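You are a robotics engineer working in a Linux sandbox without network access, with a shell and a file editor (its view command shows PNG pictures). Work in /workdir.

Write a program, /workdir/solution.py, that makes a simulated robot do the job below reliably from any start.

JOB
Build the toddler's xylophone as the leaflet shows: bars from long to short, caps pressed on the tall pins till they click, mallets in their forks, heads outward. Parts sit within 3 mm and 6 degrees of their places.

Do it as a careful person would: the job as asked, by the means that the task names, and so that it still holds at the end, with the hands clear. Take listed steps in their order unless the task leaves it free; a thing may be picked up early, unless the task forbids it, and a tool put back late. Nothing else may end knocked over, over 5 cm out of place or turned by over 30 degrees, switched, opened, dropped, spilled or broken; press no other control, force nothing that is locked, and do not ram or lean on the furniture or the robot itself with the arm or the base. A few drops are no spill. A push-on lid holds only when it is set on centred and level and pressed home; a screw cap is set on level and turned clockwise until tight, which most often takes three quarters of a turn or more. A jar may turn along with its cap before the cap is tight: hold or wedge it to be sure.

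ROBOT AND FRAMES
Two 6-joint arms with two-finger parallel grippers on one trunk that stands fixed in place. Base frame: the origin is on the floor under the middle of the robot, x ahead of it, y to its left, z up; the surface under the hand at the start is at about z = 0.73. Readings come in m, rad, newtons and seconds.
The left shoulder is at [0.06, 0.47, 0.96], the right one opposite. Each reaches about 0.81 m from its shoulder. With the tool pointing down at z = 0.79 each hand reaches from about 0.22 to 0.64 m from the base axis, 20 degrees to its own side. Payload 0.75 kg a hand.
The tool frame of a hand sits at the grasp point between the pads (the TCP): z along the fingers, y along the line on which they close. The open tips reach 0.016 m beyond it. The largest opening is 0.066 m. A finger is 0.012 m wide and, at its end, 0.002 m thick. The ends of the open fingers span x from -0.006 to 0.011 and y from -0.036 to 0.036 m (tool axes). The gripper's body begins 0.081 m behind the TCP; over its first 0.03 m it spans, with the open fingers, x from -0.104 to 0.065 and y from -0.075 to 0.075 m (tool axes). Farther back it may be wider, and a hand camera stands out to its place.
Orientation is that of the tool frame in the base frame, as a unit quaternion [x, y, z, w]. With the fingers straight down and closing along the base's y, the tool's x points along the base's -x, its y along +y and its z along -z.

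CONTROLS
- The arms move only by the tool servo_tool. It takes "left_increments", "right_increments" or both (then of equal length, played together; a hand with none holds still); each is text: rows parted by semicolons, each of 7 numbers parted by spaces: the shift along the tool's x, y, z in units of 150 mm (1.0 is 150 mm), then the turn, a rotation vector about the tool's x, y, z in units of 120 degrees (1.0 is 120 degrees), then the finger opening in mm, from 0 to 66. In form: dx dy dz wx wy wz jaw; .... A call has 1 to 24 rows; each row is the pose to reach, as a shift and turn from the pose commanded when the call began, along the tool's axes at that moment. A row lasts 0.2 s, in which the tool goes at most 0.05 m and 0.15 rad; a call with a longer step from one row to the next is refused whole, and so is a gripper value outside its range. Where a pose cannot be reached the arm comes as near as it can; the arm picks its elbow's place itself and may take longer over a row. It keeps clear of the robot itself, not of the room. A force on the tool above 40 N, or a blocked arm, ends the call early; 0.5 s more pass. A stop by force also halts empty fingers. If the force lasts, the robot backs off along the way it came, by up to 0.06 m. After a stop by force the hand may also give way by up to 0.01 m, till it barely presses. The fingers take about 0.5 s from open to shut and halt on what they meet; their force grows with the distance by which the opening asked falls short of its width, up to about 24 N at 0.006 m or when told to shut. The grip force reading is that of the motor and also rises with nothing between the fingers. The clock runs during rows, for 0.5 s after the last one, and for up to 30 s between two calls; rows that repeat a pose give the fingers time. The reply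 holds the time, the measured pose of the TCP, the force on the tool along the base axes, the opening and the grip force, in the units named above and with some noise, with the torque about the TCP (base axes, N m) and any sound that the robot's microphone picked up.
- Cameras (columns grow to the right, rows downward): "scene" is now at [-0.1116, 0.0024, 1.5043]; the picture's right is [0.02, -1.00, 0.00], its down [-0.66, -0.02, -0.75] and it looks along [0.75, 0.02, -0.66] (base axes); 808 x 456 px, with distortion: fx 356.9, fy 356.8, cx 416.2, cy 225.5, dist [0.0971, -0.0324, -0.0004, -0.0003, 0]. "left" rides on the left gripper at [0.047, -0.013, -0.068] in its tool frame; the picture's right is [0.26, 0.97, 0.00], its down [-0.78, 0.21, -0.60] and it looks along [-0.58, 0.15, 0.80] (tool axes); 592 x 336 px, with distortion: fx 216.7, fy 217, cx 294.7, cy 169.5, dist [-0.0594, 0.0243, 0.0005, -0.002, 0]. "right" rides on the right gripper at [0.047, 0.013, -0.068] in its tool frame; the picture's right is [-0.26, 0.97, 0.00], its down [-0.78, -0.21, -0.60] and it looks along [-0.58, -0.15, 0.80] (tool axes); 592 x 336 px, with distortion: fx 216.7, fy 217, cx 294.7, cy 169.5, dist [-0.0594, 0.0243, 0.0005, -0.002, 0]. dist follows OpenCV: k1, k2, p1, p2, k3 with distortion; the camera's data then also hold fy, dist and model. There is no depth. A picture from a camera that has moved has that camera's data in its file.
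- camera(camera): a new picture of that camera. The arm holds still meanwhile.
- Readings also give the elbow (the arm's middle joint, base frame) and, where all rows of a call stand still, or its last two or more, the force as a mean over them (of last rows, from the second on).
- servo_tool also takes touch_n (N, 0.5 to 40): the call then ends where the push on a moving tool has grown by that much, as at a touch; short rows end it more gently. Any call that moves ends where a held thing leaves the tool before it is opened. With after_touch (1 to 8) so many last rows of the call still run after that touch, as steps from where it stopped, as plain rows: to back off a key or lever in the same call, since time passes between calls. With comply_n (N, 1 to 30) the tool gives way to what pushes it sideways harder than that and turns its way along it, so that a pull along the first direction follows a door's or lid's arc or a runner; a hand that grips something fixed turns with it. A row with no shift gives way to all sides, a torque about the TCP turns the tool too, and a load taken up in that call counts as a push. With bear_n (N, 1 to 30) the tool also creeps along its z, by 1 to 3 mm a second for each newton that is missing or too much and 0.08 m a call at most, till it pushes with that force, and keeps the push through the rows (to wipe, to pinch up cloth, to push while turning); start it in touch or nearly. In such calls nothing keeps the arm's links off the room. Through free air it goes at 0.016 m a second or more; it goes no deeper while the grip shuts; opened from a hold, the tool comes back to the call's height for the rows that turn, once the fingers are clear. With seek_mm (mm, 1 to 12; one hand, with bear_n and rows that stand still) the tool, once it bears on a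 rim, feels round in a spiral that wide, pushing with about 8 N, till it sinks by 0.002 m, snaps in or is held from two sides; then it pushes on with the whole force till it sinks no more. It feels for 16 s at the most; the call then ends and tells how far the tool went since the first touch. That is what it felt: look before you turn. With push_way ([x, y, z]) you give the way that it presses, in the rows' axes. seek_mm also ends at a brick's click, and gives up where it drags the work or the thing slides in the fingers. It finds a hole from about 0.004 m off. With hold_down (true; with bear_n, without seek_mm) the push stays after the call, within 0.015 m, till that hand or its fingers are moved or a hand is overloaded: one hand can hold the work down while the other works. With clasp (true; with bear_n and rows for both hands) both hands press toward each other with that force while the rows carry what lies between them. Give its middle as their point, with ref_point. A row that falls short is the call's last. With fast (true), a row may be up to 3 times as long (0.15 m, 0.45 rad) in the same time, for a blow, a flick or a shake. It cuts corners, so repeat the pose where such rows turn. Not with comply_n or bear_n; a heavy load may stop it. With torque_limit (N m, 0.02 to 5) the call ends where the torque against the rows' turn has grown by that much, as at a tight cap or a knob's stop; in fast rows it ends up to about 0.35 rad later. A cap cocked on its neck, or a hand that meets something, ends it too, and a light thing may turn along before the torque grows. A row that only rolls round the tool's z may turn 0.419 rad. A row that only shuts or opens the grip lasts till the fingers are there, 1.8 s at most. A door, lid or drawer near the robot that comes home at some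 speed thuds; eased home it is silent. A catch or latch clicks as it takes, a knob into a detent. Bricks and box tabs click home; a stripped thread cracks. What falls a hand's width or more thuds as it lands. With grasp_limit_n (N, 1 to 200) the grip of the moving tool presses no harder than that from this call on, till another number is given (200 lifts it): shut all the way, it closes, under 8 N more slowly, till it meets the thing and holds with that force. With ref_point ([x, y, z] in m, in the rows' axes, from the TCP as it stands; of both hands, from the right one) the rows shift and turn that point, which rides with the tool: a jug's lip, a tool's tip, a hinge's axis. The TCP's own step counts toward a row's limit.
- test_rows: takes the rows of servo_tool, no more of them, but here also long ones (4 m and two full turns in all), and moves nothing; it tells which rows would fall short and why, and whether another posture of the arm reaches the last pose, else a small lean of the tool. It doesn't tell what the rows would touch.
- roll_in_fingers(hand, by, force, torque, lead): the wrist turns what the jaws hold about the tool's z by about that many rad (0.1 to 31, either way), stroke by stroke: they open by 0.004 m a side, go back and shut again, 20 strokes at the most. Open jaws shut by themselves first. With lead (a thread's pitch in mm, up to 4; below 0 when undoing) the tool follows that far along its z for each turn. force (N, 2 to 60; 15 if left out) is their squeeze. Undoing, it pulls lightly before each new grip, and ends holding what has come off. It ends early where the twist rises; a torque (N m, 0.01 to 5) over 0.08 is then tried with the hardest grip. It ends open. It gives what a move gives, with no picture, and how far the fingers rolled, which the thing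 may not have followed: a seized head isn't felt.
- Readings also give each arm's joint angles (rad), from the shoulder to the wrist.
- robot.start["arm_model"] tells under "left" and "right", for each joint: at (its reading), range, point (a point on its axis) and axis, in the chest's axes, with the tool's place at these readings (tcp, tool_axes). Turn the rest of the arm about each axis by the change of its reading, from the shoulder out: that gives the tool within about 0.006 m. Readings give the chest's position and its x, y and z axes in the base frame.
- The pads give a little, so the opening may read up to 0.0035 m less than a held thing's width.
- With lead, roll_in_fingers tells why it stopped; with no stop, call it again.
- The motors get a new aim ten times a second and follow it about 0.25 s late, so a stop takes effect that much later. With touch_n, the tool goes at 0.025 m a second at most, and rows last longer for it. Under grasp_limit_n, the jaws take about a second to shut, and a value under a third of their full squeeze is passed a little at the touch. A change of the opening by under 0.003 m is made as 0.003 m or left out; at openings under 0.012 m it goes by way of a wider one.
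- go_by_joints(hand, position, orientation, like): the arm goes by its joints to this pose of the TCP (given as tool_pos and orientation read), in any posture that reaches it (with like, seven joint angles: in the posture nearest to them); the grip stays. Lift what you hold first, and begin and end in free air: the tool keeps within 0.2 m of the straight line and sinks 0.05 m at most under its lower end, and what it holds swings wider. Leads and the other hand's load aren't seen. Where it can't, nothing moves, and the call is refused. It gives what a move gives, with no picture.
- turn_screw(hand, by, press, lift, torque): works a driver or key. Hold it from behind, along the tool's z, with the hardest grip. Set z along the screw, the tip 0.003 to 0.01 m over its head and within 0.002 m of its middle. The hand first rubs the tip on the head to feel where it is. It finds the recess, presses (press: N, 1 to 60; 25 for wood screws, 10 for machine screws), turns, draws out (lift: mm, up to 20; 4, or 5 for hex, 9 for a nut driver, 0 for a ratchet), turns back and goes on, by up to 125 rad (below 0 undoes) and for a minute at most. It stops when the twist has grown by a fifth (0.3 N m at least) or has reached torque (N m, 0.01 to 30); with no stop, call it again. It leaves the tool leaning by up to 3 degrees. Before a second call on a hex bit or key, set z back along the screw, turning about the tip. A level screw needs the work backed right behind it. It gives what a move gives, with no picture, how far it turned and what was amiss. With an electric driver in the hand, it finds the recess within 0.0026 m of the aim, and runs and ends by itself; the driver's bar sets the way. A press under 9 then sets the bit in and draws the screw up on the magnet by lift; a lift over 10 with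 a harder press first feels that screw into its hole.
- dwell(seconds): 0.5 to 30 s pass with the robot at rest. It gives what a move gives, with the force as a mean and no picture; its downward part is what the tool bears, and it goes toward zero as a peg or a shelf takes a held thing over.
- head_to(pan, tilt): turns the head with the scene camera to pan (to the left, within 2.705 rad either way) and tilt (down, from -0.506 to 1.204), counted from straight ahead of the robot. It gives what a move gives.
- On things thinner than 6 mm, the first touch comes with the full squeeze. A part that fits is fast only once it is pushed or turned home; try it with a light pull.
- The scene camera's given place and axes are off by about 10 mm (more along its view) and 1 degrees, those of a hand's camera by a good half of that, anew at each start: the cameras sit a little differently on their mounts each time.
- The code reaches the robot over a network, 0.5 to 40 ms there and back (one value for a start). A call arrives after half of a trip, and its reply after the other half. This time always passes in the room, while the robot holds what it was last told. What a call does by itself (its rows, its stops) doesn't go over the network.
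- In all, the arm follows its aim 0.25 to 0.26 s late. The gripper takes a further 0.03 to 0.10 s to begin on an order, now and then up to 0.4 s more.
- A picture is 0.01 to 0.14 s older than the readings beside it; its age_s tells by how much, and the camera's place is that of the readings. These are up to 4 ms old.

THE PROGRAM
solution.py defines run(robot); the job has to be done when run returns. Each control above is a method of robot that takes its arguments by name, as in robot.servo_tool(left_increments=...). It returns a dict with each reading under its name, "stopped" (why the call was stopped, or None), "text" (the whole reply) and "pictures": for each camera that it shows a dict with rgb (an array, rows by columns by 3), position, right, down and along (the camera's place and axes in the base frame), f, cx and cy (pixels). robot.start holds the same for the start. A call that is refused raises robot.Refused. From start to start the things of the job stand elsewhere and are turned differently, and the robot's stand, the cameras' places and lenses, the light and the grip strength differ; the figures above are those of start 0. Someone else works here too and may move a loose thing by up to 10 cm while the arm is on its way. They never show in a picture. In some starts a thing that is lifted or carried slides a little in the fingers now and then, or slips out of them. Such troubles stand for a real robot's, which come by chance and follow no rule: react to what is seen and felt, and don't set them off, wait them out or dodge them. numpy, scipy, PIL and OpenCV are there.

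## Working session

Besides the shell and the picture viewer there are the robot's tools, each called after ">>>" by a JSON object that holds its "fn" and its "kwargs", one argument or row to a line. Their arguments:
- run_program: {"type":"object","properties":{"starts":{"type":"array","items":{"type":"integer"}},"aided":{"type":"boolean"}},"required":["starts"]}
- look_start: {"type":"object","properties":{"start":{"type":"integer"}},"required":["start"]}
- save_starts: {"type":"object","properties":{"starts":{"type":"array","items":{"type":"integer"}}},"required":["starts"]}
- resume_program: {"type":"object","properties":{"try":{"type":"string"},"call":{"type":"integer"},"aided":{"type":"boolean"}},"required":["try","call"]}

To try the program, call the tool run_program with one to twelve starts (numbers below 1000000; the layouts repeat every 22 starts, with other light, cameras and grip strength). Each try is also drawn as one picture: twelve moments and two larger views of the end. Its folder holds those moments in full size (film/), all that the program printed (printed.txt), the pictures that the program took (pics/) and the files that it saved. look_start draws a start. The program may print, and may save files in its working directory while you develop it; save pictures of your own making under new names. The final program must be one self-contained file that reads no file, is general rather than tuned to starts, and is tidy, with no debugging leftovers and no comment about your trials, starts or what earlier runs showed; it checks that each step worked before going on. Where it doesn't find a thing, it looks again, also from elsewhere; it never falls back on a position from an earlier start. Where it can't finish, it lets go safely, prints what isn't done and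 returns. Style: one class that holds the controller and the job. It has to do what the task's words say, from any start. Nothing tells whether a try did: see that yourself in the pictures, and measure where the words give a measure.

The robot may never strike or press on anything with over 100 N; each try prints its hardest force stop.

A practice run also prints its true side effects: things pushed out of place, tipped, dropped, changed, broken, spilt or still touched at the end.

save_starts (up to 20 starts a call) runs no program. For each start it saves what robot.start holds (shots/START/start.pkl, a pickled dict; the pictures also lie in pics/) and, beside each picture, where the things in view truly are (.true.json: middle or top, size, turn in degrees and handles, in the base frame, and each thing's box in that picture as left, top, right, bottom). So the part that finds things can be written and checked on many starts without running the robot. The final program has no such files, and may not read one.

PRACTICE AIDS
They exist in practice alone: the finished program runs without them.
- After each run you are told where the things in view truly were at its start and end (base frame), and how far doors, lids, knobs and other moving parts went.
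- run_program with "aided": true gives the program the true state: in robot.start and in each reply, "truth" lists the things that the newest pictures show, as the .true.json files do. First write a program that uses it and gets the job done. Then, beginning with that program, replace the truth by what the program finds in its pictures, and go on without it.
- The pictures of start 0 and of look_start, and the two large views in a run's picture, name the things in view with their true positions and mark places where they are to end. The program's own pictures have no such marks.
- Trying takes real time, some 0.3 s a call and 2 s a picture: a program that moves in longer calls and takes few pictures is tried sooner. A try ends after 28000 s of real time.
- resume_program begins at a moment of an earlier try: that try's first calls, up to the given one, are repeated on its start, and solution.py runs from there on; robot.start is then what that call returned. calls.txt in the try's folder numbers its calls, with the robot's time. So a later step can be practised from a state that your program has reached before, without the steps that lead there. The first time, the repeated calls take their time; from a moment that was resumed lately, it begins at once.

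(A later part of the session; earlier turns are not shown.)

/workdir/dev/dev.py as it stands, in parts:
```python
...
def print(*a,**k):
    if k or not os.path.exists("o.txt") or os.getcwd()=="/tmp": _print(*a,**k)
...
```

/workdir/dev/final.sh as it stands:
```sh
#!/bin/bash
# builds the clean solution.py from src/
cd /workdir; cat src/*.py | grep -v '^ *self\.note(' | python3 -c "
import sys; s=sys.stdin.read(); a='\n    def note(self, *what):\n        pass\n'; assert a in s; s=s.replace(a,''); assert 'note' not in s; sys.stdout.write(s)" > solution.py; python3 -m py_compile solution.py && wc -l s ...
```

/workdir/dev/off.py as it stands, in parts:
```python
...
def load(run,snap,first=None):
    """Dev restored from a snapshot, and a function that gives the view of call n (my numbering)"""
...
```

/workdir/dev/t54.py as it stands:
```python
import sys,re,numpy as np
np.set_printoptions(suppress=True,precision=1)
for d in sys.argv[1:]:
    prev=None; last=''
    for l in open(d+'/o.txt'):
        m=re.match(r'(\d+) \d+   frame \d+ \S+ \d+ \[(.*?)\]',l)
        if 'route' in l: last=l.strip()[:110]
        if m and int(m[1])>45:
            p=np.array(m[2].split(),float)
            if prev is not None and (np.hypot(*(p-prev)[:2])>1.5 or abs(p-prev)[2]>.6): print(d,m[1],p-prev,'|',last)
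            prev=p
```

>>> {"fn": "run_program", "kwargs": {
  "starts": [164,165,166,167]
}}

```text
start 164: the program ran to its end; ended at 654 s after 373 calls; force stops 0; side effects: none; picture: runs/046_start164/film.png
truly, at the start (base frame, m): xylophone frame middle [0.521, -0.035, 0.766], turned -90.0 degrees; red tone bar middle [0.595, -0.326, 0.744], turned -88.0 degrees; orange tone bar middle [0.381, 0.247, 0.744], turned 8.0 degrees; yellow tone bar middle [0.62, 0.382, 0.744], turned -69.0 degrees; green tone bar middle [0.373, -0.244, 0.742], turned 9.0 degrees; teal tone bar middle [0.414, -0.391, 0.744], turned 55.0 degrees; blue tone bar middle [0.595, 0.256, 0.744], turned 101.0 degrees; purple tone bar middle [0.546, -0.509, 0.741], turned 80.0 degrees; pink tone bar middle [0.49, 0.402, 0.744], turned -179.0 degrees; xylophone mallet middle [0.676, 0.063, 0.755], turned 90.0 degrees; xylophone mallet middle [0.676, -0.133, 0.755], turned -90.0 degrees; pin cap middle [0.369, 0.149, 0.737], turned -96.0 degrees; pin cap middle [0.707, -0.29, 0.746], turned 35.0 degrees; pin cap middle [0.382, 0.101, 0.746], turned 94.0 degrees; pin cap middle [0.496, -0.402, 0.746], turned -169.0 degrees; pin cap middle [0.734, 0.253, 0.737], turned -72.0 degrees
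truly, at the end (base frame, m): xylophone frame middle [0.521, -0.037, 0.766], turned -90.0 degrees; red tone bar middle [0.548, 0.117, 0.778], turned -90.0 degrees; orange tone bar middle [0.548, 0.072, 0.778], turned 90.0 degrees; yellow tone bar middle [0.548, 0.03, 0.778], turned -90.0 degrees; green tone bar middle [0.55, -0.015, 0.778], turned -90.0 degrees; teal tone bar middle [0.55, -0.06, 0.778], turned -90.0 degrees; blue tone bar middle [0.55, -0.103, 0.778], turned 90.0 degrees; purple tone bar middle [0.55, -0.147, 0.778], turned -90.0 degrees; pink tone bar middle [0.551, -0.192, 0.778], turned 90.0 degrees; xylophone mallet middle [0.676, 0.063, 0.755], turned 90.0 degrees; xylophone mallet middle [0.676, -0.133, 0.755], turned -90.0 degrees; pin cap middle [0.369, 0.149, 0.737], turned -96.0 degrees; pin cap middle [0.707, -0.29, 0.746], turned 35.0 degrees; pin cap middle [0.382, 0.101, 0.746], turned 94.0 degrees; pin cap middle [0.496, -0.402, 0.746], turned -169.0 degrees; pin cap middle [0.621, -0.409, 0.746], turned 56.0 degrees
undone 10

start 165: the program ran to its end; ended at 643 s after 385 calls; force stops 0; side effects: none; picture: runs/046_start165/film.png
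truly, at the start (base frame, m): xylophone frame middle [0.521, 0.015, 0.766], turned -90.0 degrees; red tone bar middle [0.595, -0.276, 0.744], turned -88.0 degrees; orange tone bar middle [0.595, 0.25, 0.744], turned -93.0 degrees; yellow tone bar middle [0.563, 0.448, 0.744], turned -90.0 degrees; green tone bar middle [0.593, -0.44, 0.744], turned -89.0 degrees; teal tone bar middle [0.595, -0.22, 0.744], turned -88.0 degrees; blue tone bar middle [0.595, 0.362, 0.744], turned -93.0 degrees; purple tone bar middle [0.451, -0.383, 0.744], turned 45.0 degrees; pink tone bar middle [0.595, 0.306, 0.744], turned -91.0 degrees; xylophone mallet middle [0.676, 0.112, 0.755], turned 90.0 degrees; xylophone mallet middle [0.676, -0.083, 0.755], turned -90.0 degrees; pin cap middle [0.444, 0.334, 0.746], turned 162.0 degrees; pin cap middle [0.338, -0.369, 0.738], turned 114.0 degrees; pin cap middle [0.471, 0.403, 0.746], turned 7.0 degrees; pin cap middle [0.562, -0.392, 0.746], turned -19.0 degrees; pin cap middle [0.468, 0.285, 0.746], turned 81.0 degrees
truly, at the end (base frame, m): xylophone frame middle [0.521, 0.014, 0.766], turned -90.0 degrees; red tone bar middle [0.549, 0.167, 0.778], turned -90.0 degrees; orange tone bar middle [0.549, 0.123, 0.778], turned -90.0 degrees; yellow tone bar middle [0.549, 0.079, 0.778], turned 90.0 degrees; green tone bar middle [0.549, 0.035, 0.778], turned 90.0 degrees; teal tone bar middle [0.55, -0.009, 0.778], turned -90.0 degrees; blue tone bar middle [0.551, -0.052, 0.778], turned -90.0 degrees; purple tone bar middle [0.55, -0.097, 0.778], turned 90.0 degrees; pink tone bar middle [0.55, -0.139, 0.778], turned -90.0 degrees; xylophone mallet middle [0.676, 0.112, 0.755], turned 90.0 degrees; xylophone mallet middle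 [0.676, -0.083, 0.755], turned -90.0 degrees; pin cap middle [0.444, 0.334, 0.746], turned 162.0 degrees; pin cap middle [0.338, -0.369, 0.738], turned 114.0 degrees; pin cap middle [0.471, 0.403, 0.746], turned 7.0 degrees; pin cap middle [0.562, -0.392, 0.746], turned -19.0 degrees; pin cap middle [0.468, 0.285, 0.746], turned 81.0 degrees
undone 10

start 166: the program ran to its end; ended at 591 s after 347 calls; force stops 0; side effects: none; picture: runs/046_start166/film.png
truly, at the start (base frame, m): xylophone frame middle [0.521, -0.035, 0.766], turned -90.0 degrees; red tone bar middle [0.595, -0.326, 0.744], turned -88.0 degrees; orange tone bar middle [0.595, 0.2, 0.744], turned -93.0 degrees; yellow tone bar middle [0.539, 0.374, 0.744], turned 178.0 degrees; green tone bar middle [0.441, -0.434, 0.744], turned -174.0 degrees; teal tone bar middle [0.595, -0.27, 0.744], turned -88.0 degrees; blue tone bar middle [0.711, 0.319, 0.744], turned 17.0 degrees; purple tone bar middle [0.561, -0.496, 0.744], turned -171.0 degrees; pink tone bar middle [0.618, 0.291, 0.744], turned -12.0 degrees; xylophone mallet middle [0.676, 0.063, 0.755], turned 90.0 degrees; xylophone mallet middle [0.676, -0.133, 0.755], turned -90.0 degrees; pin cap middle [0.347, 0.031, 0.737], turned 55.0 degrees; pin cap middle [0.709, -0.362, 0.746], turned 4.0 degrees; pin cap middle [0.49, 0.214, 0.746], turned -155.0 degrees; pin cap middle [0.626, -0.479, 0.746], turned -161.0 degrees; pin cap middle [0.389, 0.0, 0.746], turned 91.0 degrees
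truly, at the end (base frame, m): xylophone frame middle [0.521, -0.035, 0.766], turned -90.0 degrees; red tone bar middle [0.55, 0.118, 0.778], turned -90.0 degrees; orange tone bar middle [0.55, 0.074, 0.778], turned -90.0 degrees; yellow tone bar middle [0.549, 0.03, 0.778], turned 89.0 degrees; green tone bar middle [0.55, -0.014, 0.778], turned -90.0 degrees; teal tone bar middle [0.551, -0.057, 0.778], turned -89.0 degrees; blue tone bar middle [0.55, -0.101, 0.778], turned 90.0 degrees; purple tone bar middle [0.55, -0.146, 0.778], turned -89.0 degrees; pink tone bar middle [0.551, -0.19, 0.778], turned 90.0 degrees; xylophone mallet middle [0.676, 0.063, 0.755], turned 90.0 degrees; xylophone mallet middle [0.676, -0.133, 0.755], turned -90.0 degrees; pin cap middle [0.347, 0.031, 0.737], turned 55.0 degrees; pin cap middle [0.709, -0.362, 0.746], turned 4.0 degrees; pin cap middle [0.49, 0.214, 0.746], turned -155.0 degrees; pin cap middle [0.389, 0.0, 0.746], turned 91.0 degrees; pin cap middle [0.479, -0.31, 0.746], turned 141.0 degrees
undone 10

start 167: the program ran to its end; ended at 712 s after 408 calls; force stops 0; side effects: none; picture: runs/046_start167/film.png
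truly, at the start (base frame, m): xylophone frame middle [0.521, -0.035, 0.766], turned -90.0 degrees; red tone bar middle [0.401, -0.393, 0.744], turned -93.0 degrees; orange tone bar middle [0.679, 0.211, 0.744], turned -90.0 degrees; yellow tone bar middle [0.58, 0.401, 0.744], turned -132.0 degrees; green tone bar middle [0.595, -0.382, 0.744], turned -91.0 degrees; teal tone bar middle [0.566, -0.27, 0.744], turned -100.0 degrees; blue tone bar middle [0.441, 0.379, 0.744], turned 105.0 degrees; purple tone bar middle [0.595, -0.512, 0.735], turned -90.0 degrees; pink tone bar middle [0.595, 0.256, 0.744], turned -91.0 degrees; xylophone mallet middle [0.676, 0.062, 0.755], turned 90.0 degrees; xylophone mallet middle [0.675, -0.133, 0.755], turned -90.0 degrees; pin cap middle [0.369, 0.167, 0.737], turned -55.0 degrees; pin cap middle [0.418, -0.351, 0.746], turned -47.0 degrees; pin cap middle [0.368, -0.274, 0.737], turned 32.0 degrees; pin cap middle [0.401, 0.005, 0.746], turned -31.0 degrees; pin cap middle [0.468, -0.329, 0.746], turned 74.0 degrees
truly, at the end (base frame, m): xylophone frame middle [0.521, -0.037, 0.766], turned -90.0 degrees; red tone bar middle [0.548, 0.117, 0.778], turned 90.0 degrees; orange tone bar middle [0.548, 0.073, 0.778], turned -89.0 degrees; yellow tone bar middle [0.549, 0.029, 0.778], turned -89.0 degrees; green tone bar middle [0.551, -0.015, 0.778], turned -90.0 degrees; teal tone bar middle [0.551, -0.06, 0.778], turned -90.0 degrees; blue tone bar middle [0.551, -0.103, 0.778], turned 90.0 degrees; purple tone bar middle [0.551, -0.147, 0.778], turned 90.0 degrees; pink tone bar middle [0.551, -0.192, 0.778], turned -90.0 degrees; xylophone mallet middle [0.676, 0.062, 0.755], turned 90.0 degrees; xylophone mallet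 middle [0.675, -0.133, 0.755], turned -90.0 degrees; pin cap middle [0.369, 0.167, 0.737], turned -55.0 degrees; pin cap middle [0.418, -0.351, 0.746], turned -47.0 degrees; pin cap middle [0.368, -0.274, 0.737], turned 32.0 degrees; pin cap middle [0.401, 0.005, 0.746], turned -31.0 degrees; pin cap middle [0.468, -0.329, 0.746], turned 74.0 degrees
undone 10
```

```bash
cd /workdir && for d in runs/046*; do echo $d; grep -h 'TUCK\|SETBACK\|SHOVE\|EXC\|drawn\|thud\|found .* bar' $d/o.txt | awk '$1>45' | cut -c1-150; done; python3 dev/t54.py runs/046*
```

```text
runs/046_start164
141 253 TUCK green bar [415.8  62.1  19.7  -0.   -0.   -3.1] 7.961552042678727
154 281 found green bar [413.7  59.7  15.4 -14.3  -1.8 175.6] 0.91 133
162 296 drawn out namespace(kind='bar', index=3, name='green bar', T=None, seat=None, in_hand=array([[ 0.8,  0. ,  0.6,  0. ],
277 485 SETBACK a move was cut short: stopped in row 7 (left hand): the held thing left the tool; the commanded pose is now the measured one
282 492 found pink bar [476.1 345.3   3.7  -0.   -0.  103.1] 1.00 104
308 537 TUCK pink bar [ 448.4 -146.1   19.7    0.     0.    -6.5] 12.430122553441771
320 558 found pink bar [ 446.  -146.5   17.9    0.7    1.6  172.6] 1.00 123
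329 579 drawn out namespace(kind='bar', index=7, name='pink bar', T=None, seat=None, in_hand=array([[ 0.9,  0. ,  0.4,  0. ],
330 582 SETBACK a move was cut short: stopped in row 5 (right hand): the held thing left the tool; the commanded pose is now the measured one
337 590 found pink bar [ 410.2 -150.9   14.1  -24.1    2.2  171.4] 1.00 135
runs/046_start165
162 284 TUCK green bar [409.7 119.5  19.7   0.    0.   -5. ] 10.641883712321267
177 308 found green bar [408.1 117.2  18.4 -10.1  15.9 172.8] 0.98 144
184 321 drawn out namespace(kind='bar', index=3, name='green bar', T=None, seat=None, in_hand=array([[ 0.8,  0. ,  0.6,  0. ],
328 553 TUCK pink bar [440.8 -91.6  19.7   0.    0.   -4.8] 13.260489898138628
344 580 found pink bar [442.2 -91.1  21.7   0.   -0.  174.8] 0.91 87
355 602 drawn out namespace(kind='bar', index=7, name='pink bar', T=None, seat=None, in_hand=array([[ 0.9,  0. ,  0.4,  0. ],
365 614 SETBACK the pink bar doesn't go over its pins
runs/046_start166
134 228 TUCK green bar [418.   58.1  19.7   0.    0.    1.3] 9.70474553601907
146 251 found green bar [411.4  56.4  13.1   2.5  -9.    1.4] 0.93 137
155 268 drawn out namespace(kind='bar', index=3, name='green bar', T=None, seat=None, in_hand=array([[ 0.8,  0. ,  0.6,  0. ],
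275 459 SETBACK the pink bar isn't as it was
281 473 found pink bar [288.7 -90.7  -5.9  -0.2   0.1 151.1] 0.93 102
291 490 TUCK pink bar [ 450.8 -140.6   19.7   -0.    -0.   -12.3] 11.418911032026454
304 512 found pink bar [ 447.8 -143.6   19.6    2.1   -9.5  166.9] 0.89 106
313 538 drawn out namespace(kind='bar', index=7, name='pink bar', T=None, seat=None, in_hand=array([[ 0.9,  0. ,  0.4,  0. ],
327 561 SETBACK the pink bar doesn't go over its pins
runs/046_start167
170 294 TUCK green bar [405.5  58.2  19.7   0.   -0.    3.1] 7.540272619939691
183 322 found green bar [ 403.2   56.1   13.4   15.5    5.9 -178.6] 0.82 119
191 337 drawn out namespace(kind='bar', index=3, name='green bar', T=None, seat=None, in_hand=array([[ 0.8,  0. ,  0.6,  0. ],
289 498 SHOVE purple bar right [ 587.5 -510.5   -3.1    0.2    0.1    0.4] [ 562.9 -476.1   14.5] az -105 tilt 25 xz 0.42 way [  0.3 -36.   -0. ] end 
300 526 found purple bar [ 585.9 -539.2   -3.5    0.    -0.2  178. ] 0.99 139
350 610 TUCK pink bar [ 439.6 -145.1   19.7    0.    -0.    -1.9] 12.569716197609193
367 638 found pink bar [ 438.2 -139.4   17.7    1.5    1.2  178.4] 0.94 111
376 659 drawn out namespace(kind='bar', index=7, name='pink bar', T=None, seat=None, in_hand=array([[ 0.9,  0. ,  0.4,  0. ],
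```

```bash
cd /workdir && grep -h -A400 'drawn' runs/046*/o.txt | grep -o ') \[[^]]*\]$' | head -12; sed -n '/^320 /,/^345 /p' runs/046_start164/o.txt | grep '^[0-9]' | cut -c1-170; cat > dev/t65.py <<'E'
import pickle,numpy as np,sys
np.set_printoptions(precision=3,suppress=True,linewidth=200)
run,h,a,b=sys.argv[1],sys.argv[2],int(sys.argv[3]),int(sys.argv[4])
L=pickle.load(open(run+'/log.pkl','rb'))
last=int([l for l in open(run+'/o.txt')][-1].split()[0]); n0=last-len(L)
for n in range(a,b):
    l=L[n-n0-1]; r=l[2]
    if 'right_tool_pos' in r: print(n,l[0],round(r['clock'],1),np.array(r[h+'_tool_pos']),np.array(r[h+'_contact_force']),r[h+'_grip_width'],r.get('stopped'),r.get('heard'))
    else: print(n,l[0],l[1])
E
python3 dev/t65.py runs/046_start164 right 324 334; python3 dev/t65.py runs/046_start165 right 352 366;  python3 dev/t65.py runs/046_start166 right 310 328
```

```text
) [-0.  0.  0.]
) [-0.  0.  0.]
) [-0. -0.  0.]
) [-0.  0.  0.]
) [-0.  0.  0.]
) [-0.  0.  0.]
) [-0.  0.  0.]
) [-0.  0.  0.]
320 558   frame 320 0.92 368 [518.1 -39.3  -0.3] corr [ 0.1  1.1 -0.6] sd [0.1 0.1 0.1]
320 558 found pink bar [ 446.  -146.5   17.9    0.7    1.6  172.6] 1.00 123
322 566   check pink bar [ 445.4 -148.    19.2    1.1    0.6  173. ] d [-0.7 -1.5  1.3] 1.00 124
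322 566 route pink bar right final cost 1.50 [ 411.4 -143.7   31.6] az -8 tilt 24 xz 0.41 lee 0.37
324 572   check pink bar [ 445.5 -148.4   19.5    1.     1.2  172.9] d [ 0.2 -0.3  0.3] 0.97 112
327 576   check pink bar [ 445.3 -148.6   19.7    0.3    1.8  172.8] d [-0.2 -0.2  0.2] 0.99 112
329 579   gripped w 23.0 short -0.9 [0.1 0.  1.1]
329 579 drawn out namespace(kind='bar', index=7, name='pink bar', T=None, seat=None, in_hand=array([[ 0.9,  0. ,  0.4,  0. ],
330 582 SETBACK a move was cut short: stopped in row 5 (right hand): the held thing left the tool; the commanded pose is now the measured one
335 587   frame 335 0.94 486 [518.  -39.6  -0.3] corr [ 0.1  0.9 -0.2] sd [0.1 0.1 0.1]
337 590   frame 337 0.85 317 [518.1 -39.6  -0.3] corr [ 0.1  0.8 -0.2] sd [0.1 0.1 0.1]
337 590 found pink bar [ 410.2 -150.9   14.1  -24.1    2.2  171.4] 1.00 135
337 590 route pink bar right final cost 0.13 [ 412.1 -151.    26.3] az 175 tilt 14 xz 0.24 lee 0.40
339 602   check pink bar [ 409.6 -151.8   14.6  -26.1   -2.   171.7] d [-0.6 -1.   0.6] 0.99 135
343 608   check pink bar [ 409.4 -151.5   14.7  -26.3   -2.4  171.7] d [-0.2  0.3  0. ] 1.00 137
345 613   gripped w 23.0 short -1.5 [ 2.2 -0.   2.8]
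324 camera {'camera': 'right'}
325 servo_tool 573.7 [ 0.407 -0.144  0.791] [-1.7 -1.   0.9] 0.0329 None None
326 servo_tool 576.0 [ 0.41  -0.141  0.785] [ 0.  -0.4  0.8] 0.0329 None None
327 camera {'camera': 'right'}
328 servo_tool 578.0 [ 0.409 -0.142  0.769] [-0.7 -0.2  1.7] 0.0329 None None
329 servo_tool 579.0 [ 0.409 -0.142  0.769] [-1.6 -0.6  4.2] 0.023 None None
330 servo_tool 580.6 [ 0.391 -0.142  0.77 ] [ 2.   2.3 -2.6] 0.023 None None
331 servo_tool 583.2 [ 0.388 -0.143  0.796] [1.1 1.5 0.2] 0.0329 None None
332 servo_tool 584.9 [ 0.389 -0.142  0.836] [ 1.3  0.4 -1.6] 0.0329 None None
333 go_by_joints 585.7 [ 0.389 -0.142  0.836] [-1.1 -1.   0. ] 0.0329 None None
352 servo_tool 598.4 [ 0.406 -0.078  0.793] [-0.2  0.4  0.8] 0.0328 None None
353 camera {'camera': 'right'}
354 servo_tool 600.4 [ 0.406 -0.078  0.776] [0.1 0.5 2. ] 0.0328 None None
355 servo_tool 601.5 [ 0.407 -0.078  0.775] [0.1 0.6 7.3] 0.0231 None None
356 servo_tool 603.4 [ 0.383 -0.078  0.776] [ 2.   3.6 -1.7] 0.0229 None None
357 servo_tool 604.9 [ 0.383 -0.078  0.804] [-0.6 -1.3 -2.6] 0.0229 None None
358 servo_tool 607.0 [ 0.513 -0.128  0.834] [-2.2 -1.6  0. ] 0.0229 None None
359 camera {'camera': 'right'}
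360 servo_tool 609.8 [ 0.513 -0.128  0.825] [ 0.9 -0.5  1.5] 0.0229 None None
361 camera {'camera': 'right'}
362 servo_tool 612.7 [ 0.514 -0.129  0.813] [0.  0.3 1.8] 0.0229 None None
363 servo_tool 613.7 [ 0.514 -0.129  0.812] [-1.1  0.2  4.6] 0.0229 None None
364 servo_tool 614.4 [ 0.515 -0.128  0.812] [-1.1  0.3  5.2] 0.0229 None None
365 camera {'camera': 'right'}
310 servo_tool 535.3 [ 0.413 -0.142  0.784] [0.5 0.7 1.7] 0.0328 None None
311 camera {'camera': 'right'}
312 servo_tool 537.1 [ 0.414 -0.143  0.77 ] [0.3 0.6 0.7] 0.0328 None None
313 servo_tool 538.0 [ 0.414 -0.143  0.77 ] [-0.9 -0.2  1.9] 0.0227 None None
314 servo_tool 539.6 [ 0.396 -0.143  0.77 ] [ 2.6  2.  -0.5] 0.0227 None None
315 servo_tool 541.1 [ 0.392 -0.146  0.793] [ 1.2  0.3 -1.2] 0.0227 None None
316 servo_tool 543.2 [ 0.515 -0.2    0.825] [-1.9 -1.5 -0.4] 0.0227 None None
317 camera {'camera': 'right'}
318 servo_tool 545.7 [ 0.517 -0.196  0.816] [-0.4  0.9  0.7] 0.0227 None None
319 servo_tool 548.0 [ 0.517 -0.196  0.815] [-0.9  0.2  0.6] 0.0227 None None
320 servo_tool 550.4 [ 0.517 -0.198  0.814] [-0.5  0.8  0.3] 0.0227 None None
321 servo_tool 552.7 [ 0.518 -0.195  0.816] [-0.1  0.7  1.1] 0.0227 None None
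322 servo_tool 555.0 [ 0.518 -0.195  0.816] [0.  0.8 1.6] 0.0227 None None
323 servo_tool 557.4 [ 0.518 -0.196  0.817] [ 0.1 -0.2  0.8] 0.0227 None None
324 camera {'camera': 'right'}
325 servo_tool 560.3 [ 0.518 -0.196  0.803] [-3.2 -0.3  2.7] 0.023 None None
326 servo_tool 561.2 [ 0.518 -0.196  0.802] [-2.6 -0.9  6.2] 0.0227 None None
327 camera {'camera': 'right'}
```

```bash
cd /workdir && cp -r src src_v46 && dev/final.sh && diff dev/final_038.py solution.py; python3 -m pyflakes solution.py 2>/dev/null | head; grep -n "open(\|pickle\|truth\|start [0-9]\|TODO\|debug" solution.py
```

```text
2218 solution.py
746,747c746,747
< def bar_guesses(view, index, floor):
<     """Poses where patches of the bar's colour and shape lie, best first."""
---
> def bar_patches(view, index, height):
>     """The patches of the bar's colour that have its shape if they lie at that height, best first."""
750c750
<     guesses, full = [], BAR_LENGTH[index]
---
>     fitting, taken, full = [], [], BAR_LENGTH[index]
752c752
<         for patch in patches(view, near & (chroma > level * BAR_CHROMAS[index]), BAR_THICKNESS):
---
>         for patch in patches(view, near & (chroma > level * BAR_CHROMAS[index]), height):
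755,759c755,767
<                 guesses.append((abs(patch.long - full) / 3 + abs(patch.wide - BAR_WIDTH), patch))
<     taken = []
<     for _, patch in sorted(guesses, key=lambda guess: guess[0]):
<         if all(length(patch.middle - other) > 0.025 for other in taken):
<             taken.append(patch.middle)
---
>                 fitting.append(patch)
>     for patch in sorted(fitting, key=lambda patch: abs(patch.long - full) / 3 + abs(patch.wide - BAR_WIDTH)):
>         if all(length(patch.middle - other.middle) > 0.025 for other in taken):
>             taken.append(patch)
>     return taken
> 
> 
> def bar_guesses(view, index, floor):
>     """Poses of the bar on the table, and on top of what the frame carries."""
>     for lift in (0, BAR_SEAT):
>         for patch in bar_patches(view, index, lift + BAR_THICKNESS):
>             if lift and floor(patch.middle) != PLATE_TOP:
>                 continue
761,762c769,771
<             top = on_level(view, pixels_of(view, np.r_[patch.middle, BAR_THICKNESS]), floor(patch.middle) + rise)[0]
<             slack = max(full - patch.long, 0) / 2 + 6 * MM
---
>             seen = pixels_of(view, np.r_[patch.middle, lift + BAR_THICKNESS])
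>             top = on_level(view, seen, (lift or floor(patch.middle)) + rise)[0]
>             slack = max(BAR_LENGTH[index] - patch.long, 0) / 2 + 6 * MM
975a985,988
>     def awry(self, part):
>         """Tells whether this is a bar that lies on the frame or on its edge. Its height is hard to see from nearby."""
>         return part.kind == "bar" and bool(self.on_frame(part.T[:3, 3]) or abs(part.T[2, 2]) < 0.9)
> 
1314a1328,1329
>         if part.kind == "bar":
>             lying.append(pose(level[:3, :3] @ about(EX, 90 * DEG), EZ * BAR_WIDTH / 2))
1361c1376
<             tilt = tilt or (0.3 if part.kind == "cap" or abs(T[2, 2]) > 0.9998 else 2.5)
---
>             tilt = tilt or (0.3 if part.kind == "cap" or abs(T[2, 1:3]).max() > 0.9998 else 2.5)
1375,1376c1390,1392
<         if fallen and fit.merit < 0.85:
<             bearing = self.floor_boxes() + self.obstacles(part)
---
>         perched = part.kind == "bar" and self.on_frame(fit.T[:3, 3])
>         if fallen and (fit.merit < 0.85 or perched):
>             bearing, least = self.floor_boxes() + self.obstacles(part), 0.72 if perched else max(0.72, fit.merit + 0.1)
1378,1379c1394,1395
<                       if other.merit > max(0.72, fit.merit + 0.1) and abs(gap(other, bearing)) < 7 * MM]
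<             fit = max(others, key=lambda fit: fit.merit * fit.count, default=fit)
---
>                       if other.merit > least and abs(gap(other, bearing)) < 7 * MM]
>             fit = max(others + [fit] * perched, key=lambda fit: fit.merit * fit.count, default=fit)
1573a1590,1608
>     def way_out(self, hand):
>         """The move that draws a part just gripped out from under the seated ones. Zeros if it can go straight up."""
>         part, tool, margin = self.held[hand], self.tool(hand), 4 * MM
>         own = corners_of(moved(part.in_hand, part.boxes))
>         above = [b for other in self.known() if other.seat is not None for b in moved(self.where(other), other.boxes)]
> 
>         def gaps(pieces, starts, ends, boxes):
>             paths = np.linspace(starts, ends, 9).reshape(-1, 3)
>             return clearances(pieces, pose(np.eye(3), paths) @ tool, boxes, margin).reshape(9, -1)
> 
>         upward = gaps(own, 0, 0.045 * EZ, above) if above else np.zeros(1)
>         if upward.min() > upward[0] - 1.5 * MM:
>             return np.zeros(3)
>         steps = np.arange(-48, 49, 6) * MM
>         ways = grid(steps, steps, (3 * MM, 12 * MM, 24 * MM))
>         outward = gaps(np.concatenate([own, finger_pieces(part.width)]), 0, ways, self.obstacles())
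>         tightness = outward[0] - outward.min(0) + margin - gaps(own, ways, ways + 0.045 * EZ, above).min(0)
>         return ways[np.argmin(length(ways) + 15 * tightness)]
> 
1656c1691
<         view, before = self.look(hand), self.where(part)
---
>         view, before, awry = self.look(hand), part.T, self.awry(part)
1662,1663c1697,1700
<         fit = self.measure(view, part, guess, self.blockers(part), (6, 4, 3, 2, 1.5, 1.5))
<         part.seat, part.T = None, fit and fit.T
---
>         fits = [self.measure(view, part, T, self.blockers(part), (6, 4, 3, 2, 1.5, 1.5), fallen=awry)
>                 for T in [before] * awry + [guess]]
>         fit = max(filter(None, fits), key=lambda fit: fit.merit, default=None)
>         part.T = fit and fit.T
1672,1673c1709,1710
<     def peer_at(self, hand, part):
<         """Takes a last look at a part right under the fingers. If their shadow dims its edges, its pose is kept."""
---
>     def peer_at(self, hand, part, slack=4 * MM):
>         """Takes a close look at a part that was just measured. If shadows dim a cap's edges, its pose is kept."""
1677c1714
<         if fit.share > 0.78 and fit.strain < 16:
---
>         if fit.share > (0.68 if self.awry(part) else 0.78) and fit.strain < 16:
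1680c1717,1724
<             self.check_on(hand, part, 4 * MM)
---
>             self.check_on(hand, part, slack)
> 
>     def approach(self, hand, part, tool):
>         """Brings the hand near a loose part and checks on it."""
>         self.make_room(hand)
>         self.travel(hand, shift(z=0.035) @ tool)
>         check = self.peer_at if self.awry(part) else self.check_on
>         check(hand, part, 12 * MM)
1701d1744
<         self.make_room(hand)
1703,1704c1746
<         self.travel(hand, shift(z=0.035) @ tool @ shift(z=-0.02))
<         self.check_on(hand, part, 12 * MM)
---
>         self.approach(hand, part, tool @ shift(z=-0.02))
1725c1767
<     def hemmed_in(self, part):
---
>     def hemmed_in(self, part, within=0.05):
1728c1770
<         behind = PLATE_FAR - 0.015 < x < PLATE_FAR + 0.05 and abs(y) < PLATE_HALF_WIDTH + 0.03 and z < RAIL_TOP
---
>         behind = PLATE_FAR - 0.015 < x < PLATE_FAR + within and abs(y) < PLATE_HALF_WIDTH + 0.03 and z < RAIL_TOP
1756c1798
<         if not route or route.cost > AWKWARD:
---
>         if not route or route.cost > AWKWARD or self.awry(part):
1761c1803
<             if self.hemmed_in(part) and not (push and push[0] < AWKWARD):
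---
>             if self.hemmed_in(part, 0.05 if route else 0.09) and not (push and push[0] < AWKWARD):
1769d1810
<         self.make_room(hand)
1771,1772c1812
<         self.travel(hand, shift(z=0.035) @ T @ grip @ shift(z=-0.03))
<         self.check_on(hand, part, 12 * MM)
---
>         self.approach(hand, part, T @ grip @ shift(z=-0.03))
1782a1823,1825
>         if self.reading[hand + "_contact_force"][2] > 9:
>             # Fingertips that bear on the table would jam as they shut.
>             self.slide(hand, 5 * MM * EZ)
1788a1832,1834
>         way = self.way_out(hand)
>         if way.any():
>             self.glide(hand, way)
1844c1890,1892
<         if fit.share < 0.5 or fit.count < 15:
---
>         # Little of a cap shows between the fingers, and its bevel may be too faint to be seen.
>         share, count = (0.4, 9) if part.kind == "cap" else (0.5, 15)
>         if fit.share < share or fit.count < count:
1895a1944,1946
>         if self.awry(part):
>             # It falls flat, and has to be found anew.
>             part.T, self.last_seen = None, there[:3, 3]
1921c1972
<         """The forks don't guide a mallet along its handle, so it is set in anew if it has drifted that way."""
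---
>         """A mallet is set in anew if it has drifted along its handle, or has slid off a fork's prong."""
1929,1930c1980,1981
<             drift = self.misfit(hand, seat)[0].mean(0) @ self.frame()[:3, 1]
<             if abs(drift) < (1.3 + 0.3 * attempt) * MM:
---
>             across, along, _ = (self.misfit(hand, seat)[0] @ self.frame()[:3, :3]).T
>             if abs(along.mean()) < (1.3 + 0.3 * attempt) * MM and abs(across).max() < 7 * MM:
1932c1983
<             aim = shift(y=-0.7 * drift) @ aim
---
>             aim = shift(y=-0.7 * along.mean()) @ aim
1961a2013
>         self.mishaps.append(self.tool(hand))
```

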